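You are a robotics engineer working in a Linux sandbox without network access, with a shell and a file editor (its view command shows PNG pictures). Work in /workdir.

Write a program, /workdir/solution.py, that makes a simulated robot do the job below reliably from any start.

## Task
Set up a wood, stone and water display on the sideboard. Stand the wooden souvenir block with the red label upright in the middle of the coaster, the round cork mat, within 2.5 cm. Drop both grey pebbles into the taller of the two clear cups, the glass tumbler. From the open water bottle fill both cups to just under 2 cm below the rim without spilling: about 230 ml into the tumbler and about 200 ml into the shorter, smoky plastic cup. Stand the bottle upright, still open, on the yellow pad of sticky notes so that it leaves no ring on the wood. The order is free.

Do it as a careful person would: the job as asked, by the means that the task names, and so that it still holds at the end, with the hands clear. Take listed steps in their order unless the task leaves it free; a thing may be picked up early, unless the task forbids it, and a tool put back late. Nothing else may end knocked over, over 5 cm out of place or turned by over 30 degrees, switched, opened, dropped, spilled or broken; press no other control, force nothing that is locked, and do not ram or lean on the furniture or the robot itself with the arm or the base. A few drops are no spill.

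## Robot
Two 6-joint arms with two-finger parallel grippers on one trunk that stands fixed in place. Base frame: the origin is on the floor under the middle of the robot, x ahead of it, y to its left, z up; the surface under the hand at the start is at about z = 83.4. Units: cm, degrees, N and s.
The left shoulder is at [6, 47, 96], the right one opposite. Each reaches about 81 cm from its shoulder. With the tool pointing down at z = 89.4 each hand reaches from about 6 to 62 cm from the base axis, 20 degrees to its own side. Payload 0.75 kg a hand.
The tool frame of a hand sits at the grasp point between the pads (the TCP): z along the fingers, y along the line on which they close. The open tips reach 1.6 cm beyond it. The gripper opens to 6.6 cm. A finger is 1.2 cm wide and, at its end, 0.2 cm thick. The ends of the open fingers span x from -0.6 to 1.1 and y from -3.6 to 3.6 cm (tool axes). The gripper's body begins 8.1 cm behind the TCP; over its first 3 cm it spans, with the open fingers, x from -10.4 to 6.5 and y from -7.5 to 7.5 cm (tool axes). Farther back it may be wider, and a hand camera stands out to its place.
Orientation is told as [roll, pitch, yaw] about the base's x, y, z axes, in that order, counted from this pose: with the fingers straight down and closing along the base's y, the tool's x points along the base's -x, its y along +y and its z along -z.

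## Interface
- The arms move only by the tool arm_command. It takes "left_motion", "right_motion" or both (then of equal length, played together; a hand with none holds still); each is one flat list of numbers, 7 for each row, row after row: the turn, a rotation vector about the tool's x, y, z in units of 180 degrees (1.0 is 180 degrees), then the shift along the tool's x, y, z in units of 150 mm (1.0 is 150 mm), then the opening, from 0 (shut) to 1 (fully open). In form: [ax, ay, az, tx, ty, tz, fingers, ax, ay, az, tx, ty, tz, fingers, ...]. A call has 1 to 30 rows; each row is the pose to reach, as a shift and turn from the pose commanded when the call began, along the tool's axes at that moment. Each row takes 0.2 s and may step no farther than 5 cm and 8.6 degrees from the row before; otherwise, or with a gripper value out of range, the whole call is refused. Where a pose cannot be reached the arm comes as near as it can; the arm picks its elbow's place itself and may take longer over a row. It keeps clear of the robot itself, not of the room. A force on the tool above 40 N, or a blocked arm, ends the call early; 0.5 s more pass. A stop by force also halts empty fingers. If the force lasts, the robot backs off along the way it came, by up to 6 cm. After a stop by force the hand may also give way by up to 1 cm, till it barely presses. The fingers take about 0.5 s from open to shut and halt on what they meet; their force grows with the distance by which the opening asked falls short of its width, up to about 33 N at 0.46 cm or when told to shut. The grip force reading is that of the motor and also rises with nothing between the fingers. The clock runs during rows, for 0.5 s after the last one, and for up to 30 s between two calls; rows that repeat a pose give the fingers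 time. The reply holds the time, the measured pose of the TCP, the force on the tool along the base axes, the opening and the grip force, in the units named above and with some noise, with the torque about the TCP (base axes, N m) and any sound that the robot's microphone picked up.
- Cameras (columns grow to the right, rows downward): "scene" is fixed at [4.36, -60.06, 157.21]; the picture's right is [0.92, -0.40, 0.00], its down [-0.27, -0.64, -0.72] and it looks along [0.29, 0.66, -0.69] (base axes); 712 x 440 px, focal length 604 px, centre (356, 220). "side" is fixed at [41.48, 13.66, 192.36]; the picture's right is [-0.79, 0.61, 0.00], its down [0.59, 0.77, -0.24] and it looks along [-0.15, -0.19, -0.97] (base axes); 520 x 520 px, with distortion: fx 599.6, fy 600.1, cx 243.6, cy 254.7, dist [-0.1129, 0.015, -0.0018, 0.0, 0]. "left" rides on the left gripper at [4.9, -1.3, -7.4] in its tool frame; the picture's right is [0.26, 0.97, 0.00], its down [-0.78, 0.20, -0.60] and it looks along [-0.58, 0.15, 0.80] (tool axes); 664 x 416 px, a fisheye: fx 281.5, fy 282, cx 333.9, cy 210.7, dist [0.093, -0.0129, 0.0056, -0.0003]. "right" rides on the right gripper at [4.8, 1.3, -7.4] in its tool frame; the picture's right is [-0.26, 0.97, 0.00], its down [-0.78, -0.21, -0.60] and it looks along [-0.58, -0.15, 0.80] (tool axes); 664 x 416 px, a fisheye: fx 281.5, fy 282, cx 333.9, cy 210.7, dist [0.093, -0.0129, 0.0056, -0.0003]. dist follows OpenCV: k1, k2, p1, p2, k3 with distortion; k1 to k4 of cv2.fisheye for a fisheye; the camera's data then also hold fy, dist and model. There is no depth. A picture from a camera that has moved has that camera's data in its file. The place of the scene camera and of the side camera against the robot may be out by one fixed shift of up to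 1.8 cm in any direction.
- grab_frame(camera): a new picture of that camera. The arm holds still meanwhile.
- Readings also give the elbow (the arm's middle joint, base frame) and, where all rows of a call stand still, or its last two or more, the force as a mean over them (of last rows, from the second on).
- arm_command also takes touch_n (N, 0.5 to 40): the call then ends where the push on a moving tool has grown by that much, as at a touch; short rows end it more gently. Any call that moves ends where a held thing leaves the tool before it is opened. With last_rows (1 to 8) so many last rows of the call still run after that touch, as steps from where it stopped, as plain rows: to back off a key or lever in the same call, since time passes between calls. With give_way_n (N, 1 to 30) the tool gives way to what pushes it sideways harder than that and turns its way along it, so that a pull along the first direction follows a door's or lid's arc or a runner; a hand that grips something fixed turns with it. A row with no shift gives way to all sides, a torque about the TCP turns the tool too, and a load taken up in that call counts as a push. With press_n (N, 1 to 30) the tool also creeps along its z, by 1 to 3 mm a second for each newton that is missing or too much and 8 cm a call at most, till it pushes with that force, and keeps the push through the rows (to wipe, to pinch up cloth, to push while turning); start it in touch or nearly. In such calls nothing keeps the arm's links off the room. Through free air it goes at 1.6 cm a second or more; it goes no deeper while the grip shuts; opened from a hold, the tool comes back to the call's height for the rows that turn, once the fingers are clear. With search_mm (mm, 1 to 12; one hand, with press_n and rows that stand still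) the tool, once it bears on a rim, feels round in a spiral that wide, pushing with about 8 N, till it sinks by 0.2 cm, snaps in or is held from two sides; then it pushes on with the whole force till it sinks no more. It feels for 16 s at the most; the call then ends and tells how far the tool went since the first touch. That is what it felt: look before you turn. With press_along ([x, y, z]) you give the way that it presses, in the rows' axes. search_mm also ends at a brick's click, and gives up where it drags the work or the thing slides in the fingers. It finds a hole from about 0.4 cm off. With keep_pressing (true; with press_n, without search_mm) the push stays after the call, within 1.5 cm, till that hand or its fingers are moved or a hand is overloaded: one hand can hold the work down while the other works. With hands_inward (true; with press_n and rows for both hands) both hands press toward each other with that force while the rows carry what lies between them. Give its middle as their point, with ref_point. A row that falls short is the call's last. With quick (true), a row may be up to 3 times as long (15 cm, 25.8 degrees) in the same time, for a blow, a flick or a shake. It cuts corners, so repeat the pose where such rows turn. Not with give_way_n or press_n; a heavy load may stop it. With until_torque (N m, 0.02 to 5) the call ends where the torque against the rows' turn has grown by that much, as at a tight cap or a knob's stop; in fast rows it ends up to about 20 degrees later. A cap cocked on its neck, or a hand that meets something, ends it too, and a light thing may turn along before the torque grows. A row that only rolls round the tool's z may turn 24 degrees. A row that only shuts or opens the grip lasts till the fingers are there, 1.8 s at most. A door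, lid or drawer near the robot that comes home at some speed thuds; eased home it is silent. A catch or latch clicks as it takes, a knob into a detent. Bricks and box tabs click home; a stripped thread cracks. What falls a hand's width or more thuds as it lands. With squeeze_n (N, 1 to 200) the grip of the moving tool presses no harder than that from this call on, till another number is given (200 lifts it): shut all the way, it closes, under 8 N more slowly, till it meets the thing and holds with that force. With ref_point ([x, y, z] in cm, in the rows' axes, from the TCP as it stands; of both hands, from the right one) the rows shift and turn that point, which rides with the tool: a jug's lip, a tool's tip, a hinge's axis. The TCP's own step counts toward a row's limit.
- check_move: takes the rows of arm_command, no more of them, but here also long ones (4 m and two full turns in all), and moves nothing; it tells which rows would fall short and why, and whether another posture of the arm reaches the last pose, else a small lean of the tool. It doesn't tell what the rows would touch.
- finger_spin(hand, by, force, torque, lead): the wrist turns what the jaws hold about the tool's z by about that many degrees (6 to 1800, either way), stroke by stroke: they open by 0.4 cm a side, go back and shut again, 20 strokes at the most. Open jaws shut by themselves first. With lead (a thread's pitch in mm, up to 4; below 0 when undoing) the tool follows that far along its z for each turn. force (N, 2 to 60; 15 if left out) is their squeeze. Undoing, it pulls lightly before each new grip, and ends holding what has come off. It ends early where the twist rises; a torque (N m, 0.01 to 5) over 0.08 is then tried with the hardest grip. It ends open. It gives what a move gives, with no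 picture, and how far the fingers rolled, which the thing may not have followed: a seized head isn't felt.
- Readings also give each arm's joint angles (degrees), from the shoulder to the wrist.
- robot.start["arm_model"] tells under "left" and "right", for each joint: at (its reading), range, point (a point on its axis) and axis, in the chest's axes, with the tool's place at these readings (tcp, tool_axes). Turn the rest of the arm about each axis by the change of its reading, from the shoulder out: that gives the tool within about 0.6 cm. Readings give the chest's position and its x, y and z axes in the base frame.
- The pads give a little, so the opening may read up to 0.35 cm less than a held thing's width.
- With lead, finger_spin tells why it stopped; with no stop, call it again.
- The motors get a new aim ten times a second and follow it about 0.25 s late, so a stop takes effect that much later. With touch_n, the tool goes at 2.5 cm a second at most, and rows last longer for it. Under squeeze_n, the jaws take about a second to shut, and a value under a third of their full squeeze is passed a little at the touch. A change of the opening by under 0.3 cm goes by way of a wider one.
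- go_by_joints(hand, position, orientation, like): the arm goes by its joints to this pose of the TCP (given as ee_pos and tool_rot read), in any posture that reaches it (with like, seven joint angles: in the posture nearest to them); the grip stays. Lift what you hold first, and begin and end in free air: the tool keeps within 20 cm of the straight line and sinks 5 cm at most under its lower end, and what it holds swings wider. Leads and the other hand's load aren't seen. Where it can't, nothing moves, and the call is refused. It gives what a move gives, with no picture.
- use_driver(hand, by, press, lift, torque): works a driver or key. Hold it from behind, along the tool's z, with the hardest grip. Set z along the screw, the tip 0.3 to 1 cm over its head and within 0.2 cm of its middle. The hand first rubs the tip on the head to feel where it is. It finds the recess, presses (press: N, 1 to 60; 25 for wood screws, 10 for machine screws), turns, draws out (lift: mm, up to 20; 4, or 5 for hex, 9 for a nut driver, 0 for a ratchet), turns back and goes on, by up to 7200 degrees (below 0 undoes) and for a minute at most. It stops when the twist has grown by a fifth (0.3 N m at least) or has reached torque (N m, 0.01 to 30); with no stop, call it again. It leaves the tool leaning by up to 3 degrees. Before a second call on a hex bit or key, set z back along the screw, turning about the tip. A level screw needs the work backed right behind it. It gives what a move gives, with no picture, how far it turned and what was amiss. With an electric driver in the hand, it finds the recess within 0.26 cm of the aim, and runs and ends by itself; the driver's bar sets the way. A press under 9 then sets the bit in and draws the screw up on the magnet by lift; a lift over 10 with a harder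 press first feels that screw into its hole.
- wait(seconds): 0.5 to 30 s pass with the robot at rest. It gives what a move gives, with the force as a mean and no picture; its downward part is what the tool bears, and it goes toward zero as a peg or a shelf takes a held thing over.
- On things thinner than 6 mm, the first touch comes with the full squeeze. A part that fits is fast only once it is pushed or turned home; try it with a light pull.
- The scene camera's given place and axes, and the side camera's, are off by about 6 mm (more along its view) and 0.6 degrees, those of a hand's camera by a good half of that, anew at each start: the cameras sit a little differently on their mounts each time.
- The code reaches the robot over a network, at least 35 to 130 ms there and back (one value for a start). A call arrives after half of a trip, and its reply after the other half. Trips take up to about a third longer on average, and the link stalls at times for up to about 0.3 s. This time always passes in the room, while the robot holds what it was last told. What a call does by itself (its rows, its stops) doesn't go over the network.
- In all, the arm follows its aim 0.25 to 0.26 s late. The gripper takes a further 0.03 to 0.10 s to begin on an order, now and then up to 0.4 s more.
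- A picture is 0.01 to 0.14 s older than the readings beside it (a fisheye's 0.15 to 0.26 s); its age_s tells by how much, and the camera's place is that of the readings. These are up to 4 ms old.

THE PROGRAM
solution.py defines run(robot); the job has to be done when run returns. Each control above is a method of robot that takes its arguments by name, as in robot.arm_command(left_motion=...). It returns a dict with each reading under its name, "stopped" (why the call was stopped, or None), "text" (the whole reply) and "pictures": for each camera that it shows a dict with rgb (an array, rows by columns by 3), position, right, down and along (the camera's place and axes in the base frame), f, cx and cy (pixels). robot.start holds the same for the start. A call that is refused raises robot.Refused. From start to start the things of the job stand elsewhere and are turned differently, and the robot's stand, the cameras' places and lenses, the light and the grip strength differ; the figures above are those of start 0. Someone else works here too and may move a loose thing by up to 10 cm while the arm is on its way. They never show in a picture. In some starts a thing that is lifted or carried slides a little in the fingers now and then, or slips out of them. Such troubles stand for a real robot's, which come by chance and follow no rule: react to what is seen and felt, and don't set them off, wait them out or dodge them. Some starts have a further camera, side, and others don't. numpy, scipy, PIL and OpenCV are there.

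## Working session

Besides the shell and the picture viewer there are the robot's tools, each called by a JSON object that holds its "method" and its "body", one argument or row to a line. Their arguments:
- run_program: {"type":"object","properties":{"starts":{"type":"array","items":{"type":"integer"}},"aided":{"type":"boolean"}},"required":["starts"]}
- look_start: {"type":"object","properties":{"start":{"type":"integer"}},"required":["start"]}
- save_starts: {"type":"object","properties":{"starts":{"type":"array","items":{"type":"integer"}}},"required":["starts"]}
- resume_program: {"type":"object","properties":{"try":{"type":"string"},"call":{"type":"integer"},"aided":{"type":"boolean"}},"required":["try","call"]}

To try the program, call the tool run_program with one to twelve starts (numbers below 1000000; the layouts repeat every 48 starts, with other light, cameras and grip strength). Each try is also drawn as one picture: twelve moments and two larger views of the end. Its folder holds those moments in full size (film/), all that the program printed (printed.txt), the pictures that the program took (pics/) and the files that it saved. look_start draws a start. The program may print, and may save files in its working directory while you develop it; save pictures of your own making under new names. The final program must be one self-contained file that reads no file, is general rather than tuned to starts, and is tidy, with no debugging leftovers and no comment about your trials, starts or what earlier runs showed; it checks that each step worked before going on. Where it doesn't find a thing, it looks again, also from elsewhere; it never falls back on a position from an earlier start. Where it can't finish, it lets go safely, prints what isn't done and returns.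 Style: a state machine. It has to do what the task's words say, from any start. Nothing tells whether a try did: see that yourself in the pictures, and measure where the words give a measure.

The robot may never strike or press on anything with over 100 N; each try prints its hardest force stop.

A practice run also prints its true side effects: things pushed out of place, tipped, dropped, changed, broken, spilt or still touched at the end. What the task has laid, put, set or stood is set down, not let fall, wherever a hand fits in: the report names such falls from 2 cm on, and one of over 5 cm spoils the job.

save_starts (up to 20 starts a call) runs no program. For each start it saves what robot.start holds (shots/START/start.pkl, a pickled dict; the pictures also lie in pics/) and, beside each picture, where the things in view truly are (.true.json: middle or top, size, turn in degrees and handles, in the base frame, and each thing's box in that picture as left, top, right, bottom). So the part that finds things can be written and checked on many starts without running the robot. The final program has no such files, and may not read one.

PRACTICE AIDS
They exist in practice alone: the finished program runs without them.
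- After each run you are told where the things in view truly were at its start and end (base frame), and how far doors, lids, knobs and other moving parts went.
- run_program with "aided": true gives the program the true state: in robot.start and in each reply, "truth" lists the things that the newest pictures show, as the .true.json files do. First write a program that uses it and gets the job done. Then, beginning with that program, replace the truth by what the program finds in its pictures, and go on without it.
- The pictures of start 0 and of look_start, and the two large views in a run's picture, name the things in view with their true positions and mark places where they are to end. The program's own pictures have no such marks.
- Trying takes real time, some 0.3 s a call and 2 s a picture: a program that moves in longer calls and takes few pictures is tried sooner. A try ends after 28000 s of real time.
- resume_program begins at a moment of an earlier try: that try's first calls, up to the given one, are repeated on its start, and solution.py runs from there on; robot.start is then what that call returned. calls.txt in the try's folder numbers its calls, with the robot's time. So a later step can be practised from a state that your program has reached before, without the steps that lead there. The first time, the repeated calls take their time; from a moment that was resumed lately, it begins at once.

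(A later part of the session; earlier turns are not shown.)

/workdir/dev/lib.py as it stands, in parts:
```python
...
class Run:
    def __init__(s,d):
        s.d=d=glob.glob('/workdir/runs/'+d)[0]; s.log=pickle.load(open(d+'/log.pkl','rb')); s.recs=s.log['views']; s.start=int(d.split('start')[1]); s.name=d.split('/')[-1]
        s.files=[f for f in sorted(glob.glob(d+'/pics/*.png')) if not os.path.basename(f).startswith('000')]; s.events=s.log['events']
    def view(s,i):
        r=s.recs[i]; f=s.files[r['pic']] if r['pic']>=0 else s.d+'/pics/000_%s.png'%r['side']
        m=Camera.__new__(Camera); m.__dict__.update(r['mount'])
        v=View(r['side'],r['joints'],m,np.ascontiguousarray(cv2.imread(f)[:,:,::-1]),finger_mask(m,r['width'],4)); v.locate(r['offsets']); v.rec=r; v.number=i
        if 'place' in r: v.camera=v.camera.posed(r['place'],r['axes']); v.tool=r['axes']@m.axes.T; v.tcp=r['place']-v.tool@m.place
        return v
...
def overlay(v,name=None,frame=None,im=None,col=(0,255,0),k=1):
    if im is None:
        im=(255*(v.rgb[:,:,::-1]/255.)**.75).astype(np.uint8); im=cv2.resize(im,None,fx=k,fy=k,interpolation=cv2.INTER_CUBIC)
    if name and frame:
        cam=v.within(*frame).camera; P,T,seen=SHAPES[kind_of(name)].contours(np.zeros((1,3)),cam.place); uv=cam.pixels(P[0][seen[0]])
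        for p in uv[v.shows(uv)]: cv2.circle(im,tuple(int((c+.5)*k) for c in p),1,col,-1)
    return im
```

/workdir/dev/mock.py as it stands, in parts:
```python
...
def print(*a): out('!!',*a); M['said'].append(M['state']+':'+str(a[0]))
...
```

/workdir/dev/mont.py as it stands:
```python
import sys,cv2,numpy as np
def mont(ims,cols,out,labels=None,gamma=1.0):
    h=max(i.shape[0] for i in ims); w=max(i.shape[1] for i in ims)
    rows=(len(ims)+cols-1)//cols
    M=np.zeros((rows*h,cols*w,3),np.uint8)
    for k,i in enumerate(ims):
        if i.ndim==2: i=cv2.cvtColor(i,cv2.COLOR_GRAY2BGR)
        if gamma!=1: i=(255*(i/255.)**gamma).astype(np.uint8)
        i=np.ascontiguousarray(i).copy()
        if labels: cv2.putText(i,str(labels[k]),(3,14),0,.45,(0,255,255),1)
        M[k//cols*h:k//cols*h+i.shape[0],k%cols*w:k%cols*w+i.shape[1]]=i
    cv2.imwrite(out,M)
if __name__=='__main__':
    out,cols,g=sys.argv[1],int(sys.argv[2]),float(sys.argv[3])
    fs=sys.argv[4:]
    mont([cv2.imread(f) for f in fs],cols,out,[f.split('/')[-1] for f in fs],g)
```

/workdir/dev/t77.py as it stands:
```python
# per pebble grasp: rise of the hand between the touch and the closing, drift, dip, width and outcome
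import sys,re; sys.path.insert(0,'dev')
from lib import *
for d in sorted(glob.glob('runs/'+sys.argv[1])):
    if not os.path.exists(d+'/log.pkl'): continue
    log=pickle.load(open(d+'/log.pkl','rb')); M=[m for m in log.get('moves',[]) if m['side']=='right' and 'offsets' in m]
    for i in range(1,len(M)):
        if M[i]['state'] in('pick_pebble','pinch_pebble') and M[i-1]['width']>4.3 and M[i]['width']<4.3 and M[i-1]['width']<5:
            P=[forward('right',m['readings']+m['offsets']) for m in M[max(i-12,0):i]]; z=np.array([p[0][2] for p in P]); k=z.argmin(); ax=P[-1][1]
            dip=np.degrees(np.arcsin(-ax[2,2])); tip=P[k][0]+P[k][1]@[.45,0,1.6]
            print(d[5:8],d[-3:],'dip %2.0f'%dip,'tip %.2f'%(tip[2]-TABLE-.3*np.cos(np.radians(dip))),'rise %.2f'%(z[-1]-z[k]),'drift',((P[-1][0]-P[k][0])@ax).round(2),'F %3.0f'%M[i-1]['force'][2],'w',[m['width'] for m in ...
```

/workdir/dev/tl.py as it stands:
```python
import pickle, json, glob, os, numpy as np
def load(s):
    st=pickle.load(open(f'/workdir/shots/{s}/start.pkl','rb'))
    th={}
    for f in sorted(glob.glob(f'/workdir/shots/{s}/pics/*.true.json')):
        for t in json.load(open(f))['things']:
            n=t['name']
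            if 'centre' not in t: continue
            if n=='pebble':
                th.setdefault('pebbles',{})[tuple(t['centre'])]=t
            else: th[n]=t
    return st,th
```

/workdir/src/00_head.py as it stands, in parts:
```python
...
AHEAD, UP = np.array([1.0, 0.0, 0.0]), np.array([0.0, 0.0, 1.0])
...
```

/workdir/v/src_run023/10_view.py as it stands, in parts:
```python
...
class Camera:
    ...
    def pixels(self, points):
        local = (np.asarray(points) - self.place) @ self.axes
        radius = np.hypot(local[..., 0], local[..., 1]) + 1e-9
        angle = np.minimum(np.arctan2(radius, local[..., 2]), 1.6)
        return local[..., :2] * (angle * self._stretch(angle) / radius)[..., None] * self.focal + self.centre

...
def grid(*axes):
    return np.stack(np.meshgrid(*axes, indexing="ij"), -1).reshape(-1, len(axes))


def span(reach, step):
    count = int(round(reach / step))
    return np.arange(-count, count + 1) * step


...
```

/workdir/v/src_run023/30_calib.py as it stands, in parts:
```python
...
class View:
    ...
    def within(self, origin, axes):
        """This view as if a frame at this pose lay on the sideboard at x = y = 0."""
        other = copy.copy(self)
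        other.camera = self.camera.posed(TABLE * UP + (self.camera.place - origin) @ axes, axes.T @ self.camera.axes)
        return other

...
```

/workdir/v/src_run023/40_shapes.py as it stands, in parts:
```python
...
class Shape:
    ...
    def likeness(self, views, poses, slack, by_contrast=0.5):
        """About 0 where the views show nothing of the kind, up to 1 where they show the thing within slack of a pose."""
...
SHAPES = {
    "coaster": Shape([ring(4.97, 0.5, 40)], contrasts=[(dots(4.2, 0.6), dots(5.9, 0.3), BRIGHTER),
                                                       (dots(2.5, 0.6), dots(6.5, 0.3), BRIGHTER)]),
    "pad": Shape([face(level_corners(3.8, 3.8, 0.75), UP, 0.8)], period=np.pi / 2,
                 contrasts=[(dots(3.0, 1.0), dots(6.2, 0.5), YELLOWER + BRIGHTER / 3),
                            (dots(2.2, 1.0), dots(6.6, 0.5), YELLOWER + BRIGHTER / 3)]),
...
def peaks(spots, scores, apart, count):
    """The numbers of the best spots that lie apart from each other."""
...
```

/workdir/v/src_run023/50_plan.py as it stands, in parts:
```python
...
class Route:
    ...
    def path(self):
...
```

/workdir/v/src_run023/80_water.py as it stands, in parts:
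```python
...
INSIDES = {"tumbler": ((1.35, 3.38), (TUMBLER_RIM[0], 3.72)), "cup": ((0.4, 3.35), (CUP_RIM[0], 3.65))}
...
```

```bash
cd /workdir && python dev/t77.py '025_*'; grep -vE 'shift|TEXT' runs/025_start157/dev.txt | cut -c1-200 | tail -62; cat src/55_scene.py
```

```text
025 132 dip 90 tip 0.17 rise 0.07 drift [ 0.01 -0.03 -0.07] F  -1 w [1.92, 1.92, 1.92, 1.92, 1.92]
025 132 dip 80 tip 0.17 rise 0.05 drift [ 0.05  0.07 -0.06] F  -0 w [1.95, 1.95, 1.95, 1.95, 1.95]
025 140 dip 70 tip 0.16 rise 0.08 drift [-0.03  0.07 -0.07] F   0 w [1.96, 1.96, 1.96, 1.96, 1.96]
025 140 dip 41 tip 0.24 rise 0.02 drift [-0.01 -0.01 -0.03] F  -2 w [2.19, 2.18, 2.18, 2.18, 2.18]
025 146 dip 80 tip 0.22 rise 0.05 drift [ 0.05  0.06 -0.06] F  -2 w [1.96, 1.96, 1.96, 1.96, 1.96]
025 146 dip 41 tip 0.36 rise 0.03 drift [-0.01 -0.06 -0.03] F  -1 w [2.06, 2.06, 1.98, 2.01, 2.01]
025 156 dip 89 tip 0.05 rise 0.05 drift [-0.1  -0.16 -0.05] F  -1 w [1.94, 1.94, 1.94, 1.93, 1.93]
025 156 dip 80 tip 0.12 rise 0.00 drift [ 0.16 -0.04 -0.03] F  -4 w [1.97, 1.97, 1.97, 1.97, 1.97]
025 157 dip 50 tip 0.35 rise 0.00 drift [ 0.02 -0.05 -0.02] F  -5 w [1.88, 1.87, 1.87, 1.87, 1.87]
025 157 dip 50 tip 0.18 rise 0.03 drift [-0.02 -0.01 -0.02] F  -1 w [2.0, 2.0, 2.0, 2.0, 2.0]
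025 159 dip 90 tip -0.43 rise 0.08 drift [-0.12  0.04 -0.08] F  -1 w [1.97, 1.97, 1.97, 1.97, 1.97]
025 159 dip 90 tip -0.21 rise 0.06 drift [ 0.02  0.05 -0.06] F  -0 w [2.13, 2.13, 2.13, 2.13, 2.13]
103 155.3    spot pebble 2 v25 right range 13 scores [0.59 0.3  0.4  0.58 0.39] err [0.51 0.04 0.2 ] yaw 59 tilt 0.2
111 162.9    touch_down right err [0.21 0.07 0.15] 0.7deg F [-5. -1.  7.] w 4.73 above [ 0.21  0.07 -0.11]
114 168.3    grasp right err [ 0.4  -0.23 -0.11] 0.6deg F [7. 1. 0.] w 2.00
115 169.9 == drop_pebble pebble 2
115 169.9    choice reach into the tumbler cost 1.4 [105.  70.   0.] q [  41.   -1.  106. -160.  -67.  109.]
118 175.5    spot tumbler v26 right range 23 scores [0.4  0.33 0.49 0.23 0.23] err [ 0.47  0.57 -0.04] yaw -0 tilt 0.4
121 178.6    spot tumbler v27 right range 19 scores [0.26 0.42 0.42 0.4  0.57] err [0.41 0.51 0.12] yaw -0 tilt 1.0
123 182.5    release right err [ 0.05 -0.16  0.04] 0.2deg F [2. 2. 0.] w 3.00
124 184.8 == check_pebble pebble 2
126 185.6    TRUTH MOVED pebble3.0 [29.6, -16.4, 93.8] -> [31.0, -17.4, 85.6] tilt 138
126 185.6    TRUTH MOVED pebble2.0 [28.4, -16.1, 85.3] -> [28.1, -16.2, 85.3] tilt 0
126 185.6    spot tumbler v28 right range 22 scores [0.54 0.54 0.41 0.41 0.36] err [0.45 0.53 0.04] yaw -0 tilt 0.7
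126 185.6    inside v28 1
126 185.6    choice look at the pebble 2 cost 4.6 [-75.  50.  55.] q [ 62. -37. 121.  10.  57. -16.]
129 191.2    choice look at the pebble 2 cost 4.8 [-37.5  50.   55. ] q [118.   5.  82. -39.  86.  81.]
133 196.5    choice look at the pebble 2 cost 5.1 [15. 40. 49.] q [142.  -0. 112. -39. 101. 131.]
138 204.4    spot pebble 2 v29 left range 56 scores [ 0.26  0.26 -0.15  0.32  0.24] NONE
138 204.4    spot pebble 2 v30 left range 55 scores [0.   0.42 0.   0.43 0.  ] err [ 8.51 11.01 -1.2 ] yaw 90 tilt 0.0
138 204.4    spot pebble 2 v31 right range 49 scores [0.44 0.44 0.41 0.42 0.45] err [ 7.88  9.9  -1.21] yaw 150 tilt 0.0
138 204.4    refind pebble 2 [29, 30, 31]  0.39[36.6 -7.   1.6] 0.27[ 28.7 -24.2   1.6]; -> [36.61 -6.99  1.57] True truth [ 28.1 -16.2  84.6]
138 204.4 !! Trouble: the pebble fell beside the tumbler.
138 204.4 == recover pebble 2
138 204.4 == pick_pebble pebble 2
138 204.4    choice grasp the pebble cost 147.0 [15. 70.  0.] q [ 60.  19.  93. -17.  55.  53.]
138 204.4 !! Trouble: no room to grasp the pebble.
138 204.4 == recover pebble 2
138 204.4 == pick_pebble pebble 2
138 204.4    choice grasp the pebble cost 147.0 [15. 70.  0.] q [ 60.  19.  93. -17.  55.  53.]
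138 204.4 !! Trouble: no room to grasp the pebble.
138 204.4 == recover pebble 2
138 204.4 == pick_pebble pebble 2
138 204.4    choice grasp the pebble cost 147.0 [15. 70.  0.] q [ 60.  19.  93. -17.  55.  53.]
138 204.4 !! Trouble: no room to grasp the pebble.
138 204.4 == recover pebble 2
138 204.4 == pick_pebble pebble 2
138 204.4    choice grasp the pebble cost 147.0 [15. 70.  0.] q [ 60.  19.  93. -17.  55.  53.]
138 204.4 !! Trouble: no room to grasp the pebble.
138 204.4 == recover pebble 2
138 204.4 == pick_bottle bottle
138 204.4    choice grasp the bottle cost 0.0 1.05 q [   5.   11.  146.  119.   67. -159.]
143 220.4    spot bottle v32 right range 21 scores [0.44 0.44 0.55 0.55 0.55] err [-0.07  0.34  0.16] yaw 0 tilt 0.2
147 224.2    spot bottle v33 right range 19 scores [0.58 0.62 0.58 0.46 0.44] err [0.06 0.23 0.2 ] yaw 0 tilt 0.3
150 227.3    spot bottle v34 right range 16 scores [0.55 0.47 0.45 0.46 0.46] err [0.15 0.42 0.31] yaw 0 tilt 0.2
157 236.9    grasp right err [ 0.04 -0.06  0.04] 0.5deg F [0. 2. 3.] w 5.94
160 241.2 == place_bottle bottle
160 241.2    choice stand the bottle on the pad cost 0.0 1.05 q [   1.   20.  124.  110.   65. -146.]
162 245.1    choice look at the pad cost 2.6 [-60.  52.  40.] q [63. 34. 52. -2. 56.  4.]
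165 250.9    spot pad v35 left range 40 scores [0.53 0.55 0.55 0.55 0.56] err [ 0.33 -0.31  0.2 ] yaw -4 tilt 0.3
167 252.3    held v36 [0.55 0.45 0.5  0.47 0.36] change [ 0.45  0.02 -2.11] [ 0.9 -2.6  0. ] tilt 2.6 w 5.84 true tilt 3 centre err [0.48 0.69 0.25]
181 265.1    touch_down right err [ 0.11  0.02 -0.2 ] 0.9deg F [ 4.  1. -3.] w 5.81 above [0.11 0.02 0.23]
182 266.3    release right err [ 0.01  0.06 -0.36] 0.6deg F [-1.  2. -1.] w 6.61
185 271.8 == check_stand bottle
185 271.8    choice look at the bottle cost 0.5 [75. 70. 30.] q [  1.   5.  75.  19.  94. -71.]
188 277.0    TRUTH MOVED water bottle [49.2, -30.5, 96.4] -> [49.2, -30.0, 95.1] tilt 0
188 277.0    choice look at the bottle cost 0.7 [-7.5 70.  30. ] q [ 39.  -4.  85. -14.  84.  46.]
191 282.4    spot bottle v37 right range 38 scores [0.71 0.7  0.71 0.67 0.54] err [-0.13  0.18  0.14] yaw -0 tilt 0.4
191 282.4    spot bottle v38 right range 37 scores [0.68 0.69 0.68 0.69 0.64] err [ 0.27  0.28 -0.25] yaw 0 tilt 0.1
191 282.4    refind bottle [37, 38]  0.52[ 49.3 -29.5   0. ]; 0.72[ 49.1 -29.7   0. ]; -> [ 49.15 -29.68   0.  ] True truth [ 49.2 -30.   84.4]
191 282.4    spot pad v37 right range 38 scores [0.56 0.55 0.56 0.56 0.54] err [-0.13  0.38  0.07] yaw -6 tilt 0.2
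191 282.4 == finish None
193 291.1 !! Not done: drop the other pebble into the tumbler.
193 291.1 real 257 s, cpu 51 s, pictures 39
# ---------------------------------------------------------------- where the things are

FOOTPRINTS = {"coaster": 5.0, "block": 2.5, "trophy": 3.0, "chest": 4.0, "bottle": 3.2, "tumbler": 3.4, "cup": 3.2,
              "pad": 3.8, "lid": 1.6, "pebble": 1.1}
LEAST_LIKENESS = {"coaster": 0.5, "block": 0.42, "trophy": 0.3, "chest": 0.47, "bottle": 0.3, "tumbler": 0.28,
                  "cup": 0.28, "pad": 0.5, "lid": 0.4, "pebble": 0.35, "wall": 0.2, "lamp": 0.3}
LEAST_CLOSE_LIKENESS = {"coaster": 0.4, "block": 0.37, "bottle": 0.4, "tumbler": 0.4, "cup": 0.31, "pad": 0.4,
                        "pebble": 0.42}
SUPPORTS = {"block": ("coaster", COASTER_HEIGHT), "bottle": ("pad", PAD_HEIGHT)}
NEEDED = ("coaster", "block", "bottle", "tumbler", "cup", "pad", "pebble 1", "pebble 2")
SURVEY_ORDER = ("coaster", "block", "trophy", "chest", "bottle", "tumbler", "cup", "pad", "lid", "pebble 1", "pebble 2")
STANDING_DOUBT = (0.012, 0.3, 0.6, 0.08)


class Scene:
    """The things' poses on the sideboard, as far as the pictures have told."""

    def __init__(self):
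        self.places = {}

    def without(self, *names):
        return {name: pose for name, pose in self.places.items() if name not in names}

    def base_of(self, name, pose):
        """How high over the sideboard a thing stands at a pose."""
        support, height = SUPPORTS.get(name, (None, 0.0))
        return height if support in self.places and flat_distance(pose, self.places[support]) < 3.5 else 0.0

    def frame(self, name, pose=None):
        pose = self.places[name] if pose is None else pose
        return on_table(pose, self.base_of(name, pose)), about(2, pose[2])

    def candidates(self, name, views, places, least, yaw=None):
        """Likeness and pose of what looks enough like a thing near these places and overlaps no other thing."""
        kind = kind_of(name)
        stacked = [each for thing, (support, _) in SUPPORTS.items() if name in (thing, support) for each in (thing, support)]
        others = Obstacles(self.without(name, *stacked))

        def has_room(xy):
            return (others.distance(on_table(xy, 0.2)) > FOOTPRINTS[kind] - 0.9) & (xy[:, 0] > others.front - 1.5)

        found = search(SHAPES[kind], views, places[has_room(places)], 6, yaw)
        return [(score, pose) for score, pose in found if score > least and has_room(pose[None, :2])[0]]

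    def survey(self, views):
        """Find everything afresh, the plainest things first."""
        self.places = {}
        self.find_along("wall", views, grid(np.arange(40, 90, 0.25), [-25.0]))
        area = grid(np.arange(20, self.places.get("wall", [76])[0], 0.6), np.arange(-62, 50, 0.6))
        for name in SURVEY_ORDER:
            found = self.candidates(name, views, area, LEAST_LIKENESS[kind_of(name)])
            if found:
                self.places[name] = found[0][1]
            if found and name == "bottle":
                views = [view.hiding(name, *self.frame(name)) for view in views]
        if "wall" in self.places:
            rightmost = min(pose[1] for pose in self.places.values())
            self.find_along("lamp", views, grid(self.places["wall"][0] - np.arange(9, 4, -0.5), np.arange(rightmost - 3, -85, -0.3)))

    def find_along(self, name, views, places):
        """Put a fixture at the first of these places that looks nearly as much like it as any."""
        poses = np.c_[places, np.zeros(len(places))]
        scores = SHAPES[name].likeness(views, poses, 0.3)
        if scores.max() > LEAST_LIKENESS[name]:
            self.places[name] = poses[np.argmax(scores > 0.78 * scores.max())]

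    def around(self, name, reach):
        steps = grid(span(reach, 0.6), span(reach, 0.6))
        return self.places[name][:2] + steps[np.hypot(*steps.T) <= reach]

    def put(self, name, origin, axes):
        self.places[name] = np.r_[origin[:2], np.radians(heading_of(axes[:, 0]))]

    def refind(self, name, views, reach, unturned=False):
        """Look for a thing within reach of where it was. Gives its likeliest pose, and whether two views show it there."""
        before, least, found = self.places[name], LEAST_LIKENESS[kind_of(name)], []
        yaw = before[2] if unturned and name == "block" else None
        for base in {0.0, self.base_of(name, before)}:
            raised = [view.within(on_table([0, 0], base), np.eye(3)) for view in views]
            found += self.candidates(name, raised, self.around(name, reach), 0.75 * least, yaw)
        found.sort(key=lambda entry: -entry[0])
        for _, pose in found[:3]:
            if sum(self.spot(name, view, pose) is not None for view in views) >= 2:
                return pose, True
        return next((pose for score, pose in found if score > least), before), False

    def spot(self, name, view, pose=None, strictness=1.0):
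        """A thing's origin and axes as a hand sees them, if the view shows it about where it should be."""
        shape, (origin, axes) = SHAPES[kind_of(name)], self.frame(name, pose)
        steps = span(7.2 if shape.period else 2.4, 0.3)
        frames = [(origin + lift * UP, axes) for lift in (span(0.9, 0.3) if name == "bottle" else [0.0])]
        score, *frame = best_fit(shape, view, frames, grid(steps, steps, shape.wobble[::2]), view.tcp, STANDING_DOUBT)
        return frame if score > strictness * LEAST_CLOSE_LIKENESS[kind_of(name)] else None

    def pebbles_inside(self, view):
        """How many pebbles a view from above shows on the tumbler's bottom."""
        origin, axes = self.spot("tumbler", view) or self.frame("tumbler")
        views = [view.within(origin + INSIDES["tumbler"][0][0] * UP, axes)]
        poses = grid(span(2.7, 0.15), span(2.7, 0.15), SHAPES["pebble"].wobble)
        poses = poses[np.hypot(poses[:, 0], poses[:, 1]) < 2.7]
        scores = SHAPES["pebble"].likeness(views, poses, 0.1)
        return int((scores[peaks(poses[:, :2], scores, 1.6, 2)] > 0.4).sum())
```

```bash
cd /workdir && cat dev/crop.py dev/t56.py; sed -n 1,263p src/40_shapes.py
```

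```text
# crop.py COLS HALF K run:views:name ... ; crops round the true place, green = truth, red = result (no overlay with name ending in -)
exec(open('/workdir/dev/lib.py').read())
ims=[];lab=[]; H=int(sys.argv[2]); K=int(sys.argv[3])
for a in sys.argv[4:]:
    d,vs,n=a.split(':'); R=Run(d); bare=n.endswith('-'); n=n.rstrip('-').replace('_',' ')
    for i in map(int,vs.split(',')):
        v=R.view(i); f=true_frame(v,n) or (on_table(v.rec['places'][n]),np.eye(3)); im=overlay(v,None if bare else n,f,k=K)
        for e in R.events:
            if not bare and e.get('view')==i and e['kind']=='spot' and e['result']: overlay(v,e['name'],e['result'],im,(0,0,255),K)
            if not bare and e.get('view')==i and e['kind']=='held': overlay(v,e['name'],e['frame'],im,(0,0,255),K)
        c=v.camera.pixels(f[0]+SHAPES[kind_of(n)].middle); ims.append(cv2.getRectSubPix(im,(2*H*K,2*H*K),tuple(map(float,(c+.5)*K)))[::-1,::-1].copy()); lab.append('%s v%d'%(R.name[-3:],i))
if os.path.exists('v/a.png'): os.remove('v/a.png')
mont(ims,int(sys.argv[1]),'v/a.png',lab)
# full pictures with overlay: t56.py COLS K run:views:name
exec(open('/workdir/dev/lib.py').read())
ims=[];lab=[]; K=int(sys.argv[2])
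for a in sys.argv[3:]:
    d,vs,n=a.split(':'); R=Run(d); n=n.replace('_',' ')
    for i in map(int,vs.split(',')):
        v=R.view(i); im=overlay(v,k=K)
        for e in R.events:
            if e.get('view')==i and e['kind']=='spot' and e['result']: overlay(v,e['name'],e['result'],im,(0,0,255),K)
            if e.get('view')==i and e['kind']=='held':
                overlay(v,e['name'],e['frame'],im,(0,0,255),K); overlay(v,e['name'],(v.tcp+v.tool@e['grip'][0],v.tool@e['grip'][1]),im,(0,255,0),K)
        ims.append(im if os.environ.get("W") else im[:,K*170:K*500]); lab.append('%s v%d'%(R.name[-3:],i))
if os.path.exists('v/a.png'): os.remove('v/a.png')
mont(ims,int(sys.argv[1]),'v/a.png',lab)
# ---------------------------------------------------------------- what the things look like

BRIGHTER = np.array([1.2, 1.2, 0.6])
REDDER = np.array([4.0, -4.0, 0.0])
YELLOWER = np.array([1.5, 1.5, -3.0])


def ring(radius, height, count, opaque=False):
    """A level circle as points, tangents and the ways from which they can be seen."""
    points, tangents = circle(radius, height, count)
    return points, tangents, np.cross(tangents, UP) * opaque


def face(corners, normal, spacing):
    points, tangents = polyline(corners, spacing, closed=True)
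    return points, tangents, np.tile(np.array(normal, float), (len(points), 1))


def level_corners(half_x, half_y, height):
    return [(half_x * i, half_y * j, height) for i, j in ((-1, -1), (1, -1), (1, 1), (-1, 1))]


def front_corners(x, right, left, low, high):
    return [(x, right, low), (x, left, low), (x, left, high), (x, right, high)]


def box(y, half_x, half_y, low, high, spacing):
    """The top and the sides of a box."""
    bottom, top = (np.array(level_corners(half_x, half_y, height)) + [0, y, 0] for height in (low, high))
    return [face(top, UP, spacing)] + [face([bottom[k - 1], bottom[k], top[k], top[k - 1]],
                                            np.cross(top[k] - top[k - 1], UP), spacing) for k in range(4)]


def border(corners, spacing=1.5):
    return polyline(corners, spacing, closed=True)[0]


def dots(radius, height, count=12):
    return circle(radius, height, count)[0]


class Shape:
    """A thing's edges and contrasts in its own frame. A pose is x, y and the turn about the vertical.

    curves: edges fixed on the thing. profiles: heights and radii of round parts, whose outline depends on the view.
    contrasts: pairs of points, the way in which the first differ in colour from the second, and whence that shows.
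    period: the turn after which it looks the same, or 0 for a round thing.
    warmth: points, and the least and the most by which red exceeds blue there.
    """

    def __init__(self, curves, profiles=(), contrasts=(), period=0.0, warmth=None):
        self.curves, self.period, self.warmth = joined(*curves), period, warmth
        self.wobble = span(0.135, 0.045) if period else [0.0]
        self.contrasts = [(*contrast, UP)[:4] for contrast in contrasts]
        pieces = [polyline([(r, 0, h) for h, r in profile], 0.9) for profile in profiles]
        self.slopes = joined(*pieces) if pieces else None
        self.middle = UP * np.concatenate([part[0][:, 2] for part in curves + pieces]).mean()

    def contours(self, poses, eye):
        """Points, tangents and visibility of the edges, for each pose, as seen from a place."""
        origins = on_table(poses)[:, None]
        spin = np.swapaxes(about(2, poses[:, 2]), 1, 2)
        points, tangents, normals = (part @ spin for part in self.curves)
        points = points + origins
        seen = ((eye - points) * normals).sum(-1) >= 0
        if self.slopes is None:
            return points, tangents, seen
        (radius, _, height), (flare, _, rise) = self.slopes[0].T, self.slopes[1].T
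        to_eye = eye - origins
        distance = np.hypot(to_eye[..., 0], to_eye[..., 1]) + 1e-6
        toward = to_eye * [1, 1, 0] / distance[..., None]
        cosine = (radius + flare / rise * (to_eye[..., 2] - height)) / distance
        sine = np.sqrt(np.maximum(1 - cosine ** 2, 0))
        points, tangents, seen = [points], [tangents], [seen]
        for hand in (-1, 1):
            outward = toward * cosine[..., None] + hand * np.cross(UP, toward) * sine[..., None]
            points.append(origins + outward * radius[:, None] + UP * height[:, None])
            tangents.append(outward * flare[:, None] + UP * rise[:, None])
            seen.append(sine > 0.3)
        return np.concatenate(points, 1), np.concatenate(tangents, 1), np.concatenate(seen, 1)

    def edge_sums(self, view, poses, spread):
        """How well a view's edges run along the thing's, summed over the share that it shows, and that share."""
        points, tangents, seen = self.contours(poses, view.camera.place)
        uv, normals = view.camera.outline(points, tangents)
        shares = (seen & view.shows(uv)) / np.maximum(seen.sum(1, keepdims=True), 1)
        agreement = edge_agreement(view.field(spread), uv, normals) - self.discoloured(view, poses)
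        return np.array([(agreement * shares).sum(1), shares.sum(1)])

    def discoloured(self, view, poses):
        """What counts against each pose for a colour that is too warm or too cold."""
        if not self.warmth:
            return 0.0
        points, least, most = self.warmth
        uv = view.camera.pixels(on_table(poses)[:, None] + points @ np.swapaxes(about(2, poses[:, 2]), 1, 2))
        warmth = sample(view.colours, uv) @ [1, 0, -1]
        amiss = np.clip(np.abs(warmth - np.clip(warmth, least, most)) / 0.25, 0, 1) * view.shows(uv)
        return 0.4 * amiss.mean(1, keepdims=True)

    def contrast_sums(self, view, poses):
        """The same for the contrasts."""
        origins, spin = on_table(poses), np.swapaxes(about(2, poses[:, 2]), 1, 2)
        facing = [(unit(view.camera.place - origins) * (whence @ spin)).sum(1) > 0.12 for *_, whence in self.contrasts]
        sums = np.zeros((2, len(poses)))
        for (inner, outer, way, _), faces in zip(self.contrasts, facing):
            a, b = (view.camera.pixels(points @ spin + origins[:, None]) for points in (inner, outer))
            shares = (view.shows(a) & view.shows(b)) * (faces / np.maximum(sum(facing), 1) / len(inner))[:, None]
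            sums += (np.tanh((sample(view.colours, a) - sample(view.colours, b)) @ way) * shares).sum(1), shares.sum(1)
        return sums

    def likeness(self, views, poses, slack, by_contrast=0.5):
        """About 0 where the views show nothing of the kind, up to 1 where they show the thing within slack of a pose."""
        edges, contrasts = np.zeros((2, 2, len(poses)))
        by_contrast = by_contrast if self.contrasts else 0.0
        middles = on_table(poses) + self.middle
        for view in views:
            camera = view.camera
            ranges = np.linalg.norm(middles - camera.place, axis=1)
            framed = (np.abs(camera.pixels(middles) - camera.centre) < camera.centre + 60).all(1)
            near = np.flatnonzero(framed & (ranges < SIGHT_RANGE))
            for part in np.array_split(near, len(near) // 1000 + 1) if len(near) else ():
                if by_contrast < 1:
                    spread = np.round(2 * slack * camera.focal[0] / np.median(ranges[near])) / 2
                    edges[:, part] += self.edge_sums(view, poses[part], np.clip(spread, 1.2, 6))
                if by_contrast > 0:
                    contrasts[:, part] += self.contrast_sums(view, poses[part])
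        means = [total / (shown + 0.2 * np.sqrt(len(views))) for total, shown in (edges, contrasts)]
        return (1 - by_contrast) * means[0] + by_contrast * means[1]


class Stone(Shape):
    """A grey ellipsoid."""

    def __init__(self, half_axes):
        super().__init__([ring(1.0, half_axes[2], 20)], warmth=(half_axes[2] * UP[None], -2.0, 0.22))
        self.half_axes, self.wobble = np.array(half_axes), np.arange(6) * np.pi / 6

    def contours(self, poses, eye):
        middles, stretch = on_table(poses) + self.middle, about(2, poses[:, 2]) * self.half_axes
        sight = unit(np.linalg.solve(stretch, (eye - middles)[..., None])[..., 0])
        across = unit(np.cross(sight, [0.6, 0.8, 0.0]))
        plane = np.stack([across, np.cross(sight, across), 0 * sight], 1) @ np.swapaxes(stretch, 1, 2)
        points, tangents, _ = self.curves
        return middles[:, None] + points @ plane, tangents @ plane, np.ones((len(poses), len(points)), bool)


SIGHT_RANGE = 58.0
TUMBLER_RIM, CUP_RIM = (9.2, 3.88), (7.5, 3.7)
BOTTLE_PROFILE = [(0.6, 3.15), (13.2, 3.15), (14.3, 2.95), (18.9, 1.28)]
BOTTLE_HEIGHT, MOUTH_RADIUS = 21.3, 1.15
COASTER_HEIGHT, PAD_HEIGHT, PEBBLE_HEIGHT = 0.6, 1.0, 1.3
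HEADSTOCK_Y = -3.9
LABEL = border(front_corners(-2.5, -3.6, 3.6, 1.4, 2.6))
OVER_LABEL = border(level_corners(0.6, 3.6, 4)) - 1.3 * AHEAD
BLOCK_TOP = border(level_corners(1.8, 4.3, 4), 2.2)

SHAPES = {
    "coaster": Shape([ring(4.97, 0.5, 40)], contrasts=[(dots(4.2, 0.6), dots(5.9, 0.3), BRIGHTER),
                                                       (dots(2.5, 0.6), dots(6.5, 0.3), BRIGHTER)]),
    "pad": Shape([face(level_corners(3.8, 3.8, 0.75), UP, 0.8)], period=np.pi / 2,
                 contrasts=[(dots(3.0, 1.0), dots(6.2, 0.5), YELLOWER + BRIGHTER / 3),
                            (dots(2.2, 1.0), dots(6.6, 0.5), YELLOWER + BRIGHTER / 3)]),
    "block": Shape([*box(0, 2.5, 5, 0, 4, 0.9), face(front_corners(-2.5, -4.6, 4.6, 0.4, 3.6), -AHEAD, 1.2),
                    *box(HEADSTOCK_Y, 0.5, 1.2, 8.4, 12.5, 1.0), *box(HEADSTOCK_Y, 0.45, 0.8, 4.0, 8.4, 1.5)[1::2]],
                   period=2 * np.pi, warmth=(BLOCK_TOP, 0.25, 2.0),
                   contrasts=[(LABEL, OVER_LABEL, REDDER, -AHEAD),
                              (LABEL * [-1, 1, 1], OVER_LABEL * [-1, 1, 1], -REDDER, AHEAD),
                              (BLOCK_TOP, BLOCK_TOP * [3.0, 1.7, 0.5], BRIGHTER)]),
    "tumbler": Shape([ring(TUMBLER_RIM[1], TUMBLER_RIM[0], 44), ring(3.4, 0.1, 24, opaque=True)],
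                     [[(1.0, 3.55), (8.6, 3.9)]]),
    "cup": Shape([ring(CUP_RIM[1], CUP_RIM[0], 36), ring(3.2, 0.1, 24, opaque=True)], [[(0.6, 3.25), (7.2, 3.72)]]),
    "bottle": Shape([ring(radius, height, count, opaque=True) for radius, height, count in (
        (2.9, 0.2, 20), (3.15, 6.22, 20), (3.15, 6.6, 16), (3.15, 11.35, 28), (1.55, 19.85, 16), (1.55, 20.2, 16))],
        [BOTTLE_PROFILE]),
    "pebble": Stone((1.27, 1.03, PEBBLE_HEIGHT / 2)),
    "lid": Shape([ring(1.55, 1.0, 20)], contrasts=[(dots(0.9, 1.3), dots(2.8, 0.6), YELLOWER)]),
    "wall": Shape([face([(0, -16, 0), (0, 16, 0)], UP, 1.0)],
                  contrasts=[(border([(3, -16, 0), (3, 16, 0)]), border([(-1.2, -16, 0), (-1.2, 16, 0)]), BRIGHTER)]),
    "lamp": Shape([face(front_corners(0, -0.7, 0.7, 2, 30), (0, 0, 0), 1.5)],
                  contrasts=[(border([(0, y, 2), (0, y, 30)]), border([(0, 0, 2), (0, 0, 30)]), BRIGHTER) for y in (-2.2, 2.2)]),
    "trophy": Shape([ring(2.95, 3.0, 16)], [[(0.3, 3.0), (2.6, 3.0)], [(4.0, 1.8), (7.0, 0.55), (9.5, 0.85), (11.0, 0.4), (15.0, 0.4)]],
                    contrasts=[(dots(1.0, 17.3, 8), dots(3.2, 17.3, 8), YELLOWER), (dots(1.0, 4.6, 8), dots(3.0, 4.6, 8), YELLOWER)]),
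    "chest": Shape([face(front_corners(-6.75, -11, 11, 0.2, 12), (0, 0, 0), 1.2)],
                   contrasts=[(border(front_corners(-6.75, -9.5, 9.5, 2, 10.5), 3), border(front_corners(-6.75, -9.5, 9.5, 2, 10.5), 3) * [1, 1.35, 1.9] - [0, 0, 5.6], REDDER)]),
}


def peaks(spots, scores, apart, count):
    """The numbers of the best spots that lie apart from each other."""
    chosen, scores = [], scores.copy()
    for _ in range(count):
        chosen.append(np.argmax(scores))
        scores[np.linalg.norm(spots - spots[chosen[-1]], axis=1) < apart] = -np.inf
    return chosen


def search(shape, views, places, count=6, yaw=None):
    """The likeliest poses of a thing near the places, and near a yaw if one is given, with their likeness."""
    turns = np.arange(0, shape.period - 0.01, np.pi / 12) if yaw is None else yaw + span(np.pi / 4, np.pi / 12)
    if shape.period:
        coarse = places[::3]
        poses = np.c_[np.repeat(coarse, len(turns[::2]), 0), np.tile(turns[::2], len(coarse))]
        seeds = poses[peaks(poses[:, :2], shape.likeness(views, poses, 0, by_contrast=1), 3.0, count)]
    else:
        poses = np.c_[places, np.zeros(len(places))]
        seeds = poses[peaks(places, shape.likeness(views, poses, 0.33), 2.5, count)]
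    found = []
    for pose in seeds:
        for reach, step in ((3.0, 1.0), (1.0, 0.5)) if shape.period else ():
            poses = [pose[0], pose[1], 0] + grid(span(reach, step), span(reach, step), turns)
            pose = poses[np.argmax(shape.likeness(views, poses, 0.7 * step))]
        poses = pose + grid(span(0.6, 0.15), span(0.6, 0.15), shape.wobble)
        scores = shape.likeness(views, poses, 0.16)
        found.append((float(scores.max()), poses[np.argmax(scores)]))
    return sorted(found, key=lambda entry: -entry[0])


def fit(shape, view, origin, axes, pivot, doubt, reach):
    """Lay a thing's edges on those of one picture. Gives its origin and axes as that hand sees them.

    doubt: how far it may be turned about the pivot (radians) and shifted, and moved and turned on its own base.
    reach: how far from the guess its edges may lie, in cm.
    """
    scale = np.repeat(doubt, (3, 3, 2, 1))

    def posed(x):
        swing, shift, (dx, dy, spin) = turn(x[:3] * scale[:3]), x[3:6] * scale[3:6], x[6:] * scale[6:]
        return pivot + swing @ (origin + axes @ [dx, dy, 0] - pivot) + shift, swing @ axes @ about(2, spin)

    x = np.zeros(9)
    distance = np.linalg.norm(origin + axes @ shape.middle - view.camera.place)
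    for pixels in np.geomspace(max(reach * view.camera.focal[0] / distance, 3.0), 2.0, 5):
        camera = view.within(*posed(x)).camera
        points, tangents, seen = (part[0] for part in shape.contours(np.zeros((1, 3)), camera.place))
        uv, normals = camera.outline(points, tangents)
        seen = seen & view.shows(uv)
        points, uv, normals, steps = points[seen] - TABLE * UP, uv[seen], normals[seen], span(pixels, 0.25)
        if len(points) < 6:
            break
        strength = edge_strength(view.tensor, uv[:, None] + normals[:, None] * steps[:, None], normals[:, None])
        best = (np.sqrt(strength) * np.exp(-0.5 * (steps / pixels) ** 2)).argmax(1)
        found = uv + normals * steps[best, None]
        weight = np.minimum(strength.max(1) / 0.03, 1) * (best > 0) * (best < len(steps) - 1)

        def misfit(x):
            place, spin = posed(x)
            errors = ((view.camera.pixels(place + points @ spin.T) - found) * normals).sum(1) / max(pixels / 3, 1.0)
            return np.r_[0.6 * weight * errors / np.sqrt(1 + errors ** 2 / 3), x]

        x = least_squares(misfit, x, max_nfev=10).x
    return posed(x)


def best_fit(shape, view, frames, poses, pivot, doubt):
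    """Likeness, origin and axes of a thing's best fit to a close view, tried at poses in each of some frames."""
    scores = np.concatenate([shape.likeness([view.within(*frame)], poses, 0.25, 0.2) for frame in frames])
    origins = np.concatenate([origin + poses[:, :2] @ axes[:, :2].T for origin, axes in frames])
    spins = np.concatenate([axes @ about(2, poses[:, 2]) for _, axes in frames])
    spots, astray = np.c_[origins, 8 * spins[:, 0]], np.linalg.norm(origins - np.median(origins, 0), axis=1)
    chosen = set(peaks(spots, scores, 0.8, 4) + peaks(spots, scores - 0.12 * astray, 0.45, 5))
    fits = [fit(shape, view, origins[k], spins[k], pivot, doubt, 0.35) for k in chosen]
    scores = [shape.likeness([view.within(*frame)], np.zeros((1, 3)), 0.08, 0.2)[0] for frame in fits]
    return max(scores), *fits[int(np.argmax(scores))]
```

```bash
cd /workdir && cat > dev/t78.py <<'E'
# tumbler insides: t78.py RUNS  (crops + the two best pebble scores)
exec(open('/workdir/dev/lib.py').read())
ims=[];lab=[]
for d in sorted(sum((glob.glob('runs/'+a) for a in sys.argv[1:]),[])):
    if not os.path.exists(d+'/log.pkl') or not glob.glob(d+'/pics/*.png'): continue
    R=Run(d.split('/')[1])
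    for e in R.events:
        if e['kind']=='spot' and e['name']=='tumbler' and R.recs[e['view']]['state']=='check_pebble' and e['result']:
            v=R.view(e['view']); origin,axes=e['result']
            views=[v.within(origin+INSIDES["tumbler"][0][0]*UP,axes)]
            poses=grid(span(2.7,.15),span(2.7,.15),SHAPES["pebble"].wobble); poses=poses[np.hypot(poses[:,0],poses[:,1])<2.7]
            sc=SHAPES['pebble'].likeness(views,poses,.1); k=peaks(poses[:,:2],sc,1.6,3)
            print(R.name,R.recs[e['view']]['task'],sc[k].round(2))
            if os.environ.get('P') and (R.recs[e['view']]['task'][-1]=='2' or os.environ['P']=='2'):
                K=2; im=overlay(v,k=K); c=v.camera.pixels(origin+3*UP); ims.append(cv2.getRectSubPix(im,(300,300),tuple(map(float,(c+.5)*K)))); lab.append('%s %s'%(R.name[-3:],sc[k].round(2)))
if os.path.exists('v/a.png'): os.remove('v/a.png')
if ims: mont(ims,3,'v/a.png',lab)
E
python dev/t78.py '02[0-4]_*' | awk '{printf "%s %s %s %s %s | ", substr($1,10),$3,$4,$5,$6; if(NR%4==0)print ""}'; P=1 python dev/t78.py '025_*'
```

```text
140 1 [0.61 0.33 0.32] | 140 2 [0.52 0.43 0.17] | 142 1 [0.72 0.37 0.34] | 142 2 [0.73 0.47 0.28] | 
143 1 [0.7 0.34 0.27] | 143 2 [0.76 0.45 0.34] | 144 1 [0.65 0.37 0.36] | 144 2 [0.49 0.49 0.39] | 
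145 1 [0.49 0.36 0.34] | 145 2 [0.4 0.35 0.34] | 146 1 [0.66 0.33 0.32] | 146 2 [0.53 0.48 0.32] | 
148 1 [0.67 0.39 0.35] | 148 2 [0.66 0.4 0.31] | 149 1 [0.67 0.29 0.28] | 149 2 [0.75 0.63 0.23] | 
150 1 [0.7 0.3 0.28] | 150 2 [0.68 0.58 0.29] | 151 1 [0.7 0.33 0.28] | 151 2 [0.63 0.55 0.33] | 
152 1 [0.7 0.32 0.29] | 153 1 [0.48 0.37 0.28] | 153 2 [0.73 0.6 0.33] | 154 1 [0.73 0.35 0.32] | 
154 2 [0.63 0.4 0.34] | 155 1 [0.68 0.33 0.31] | 155 2 [0.64 0.59 0.4 | 156 2 [0.74 0.32 0.29] | 
157 1 [0.42 0.34 0.33] | 157 2 [0.37 0.34 0.32] | 152 1 [0.72 0.34 0.29] | 152 2 [0.65 0.64 0.34] | 
156 1 [0.69 0.32 0.25] | 156 2 [0.66 0.51 0.34] | 157 2 [0.57 0.36 0.3 | 158 1 [0.44 0.29 0.28] | 
158 2 [0.73 0.5 0.3 | 159 1 [0.59 0.31 0.3 | 159 2 [0.69 0.46 0.31] | 160 1 [0.67 0.34 0.29] | 
160 2 [0.66 0.62 0.4 | 161 1 [0.74 0.35 0.34] | 161 2 [0.74 0.51 0.34] | 162 1 [0.72 0.35 0.35] | 
162 2 [0.64 0.43 0.27] | 132 2 [0.62 0.35 0.33] | 140 1 [0.75 0.38 0.35] | 146 1 [0.75 0.4 0.31] | 
146 2 [0.73 0.54 0.32] | 156 1 [0.75 0.28 0.26] | 156 2 [0.74 0.62 0.38] | 157 1 [0.41 0.35 0.31] | 
157 2 [0.63 0.59 0.37] | 159 1 [0.73 0.35 0.33] | 159 2 [0.68 0.59 0.31] | 025_start132 pebble 1 [0.75 0.41 0.31]
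025_start132 pebble 2 [0.56 0.51 0.36]
025_start140 pebble 1 [0.63 0.31 0.31]
025_start140 pebble 2 [0.46 0.34 0.24]
025_start146 pebble 1 [0.76 0.28 0.24]
025_start146 pebble 2 [0.73 0.54 0.3 ]
025_start156 pebble 1 [0.76 0.34 0.34]
025_start156 pebble 2 [0.72 0.58 0.32]
025_start157 pebble 1 [0.38 0.38 0.35]
025_start157 pebble 2 [0.42 0.39 0.34]
025_start159 pebble 1 [0.73 0.39 0.34]
025_start159 pebble 2 [0.72 0.59 0.33]
```

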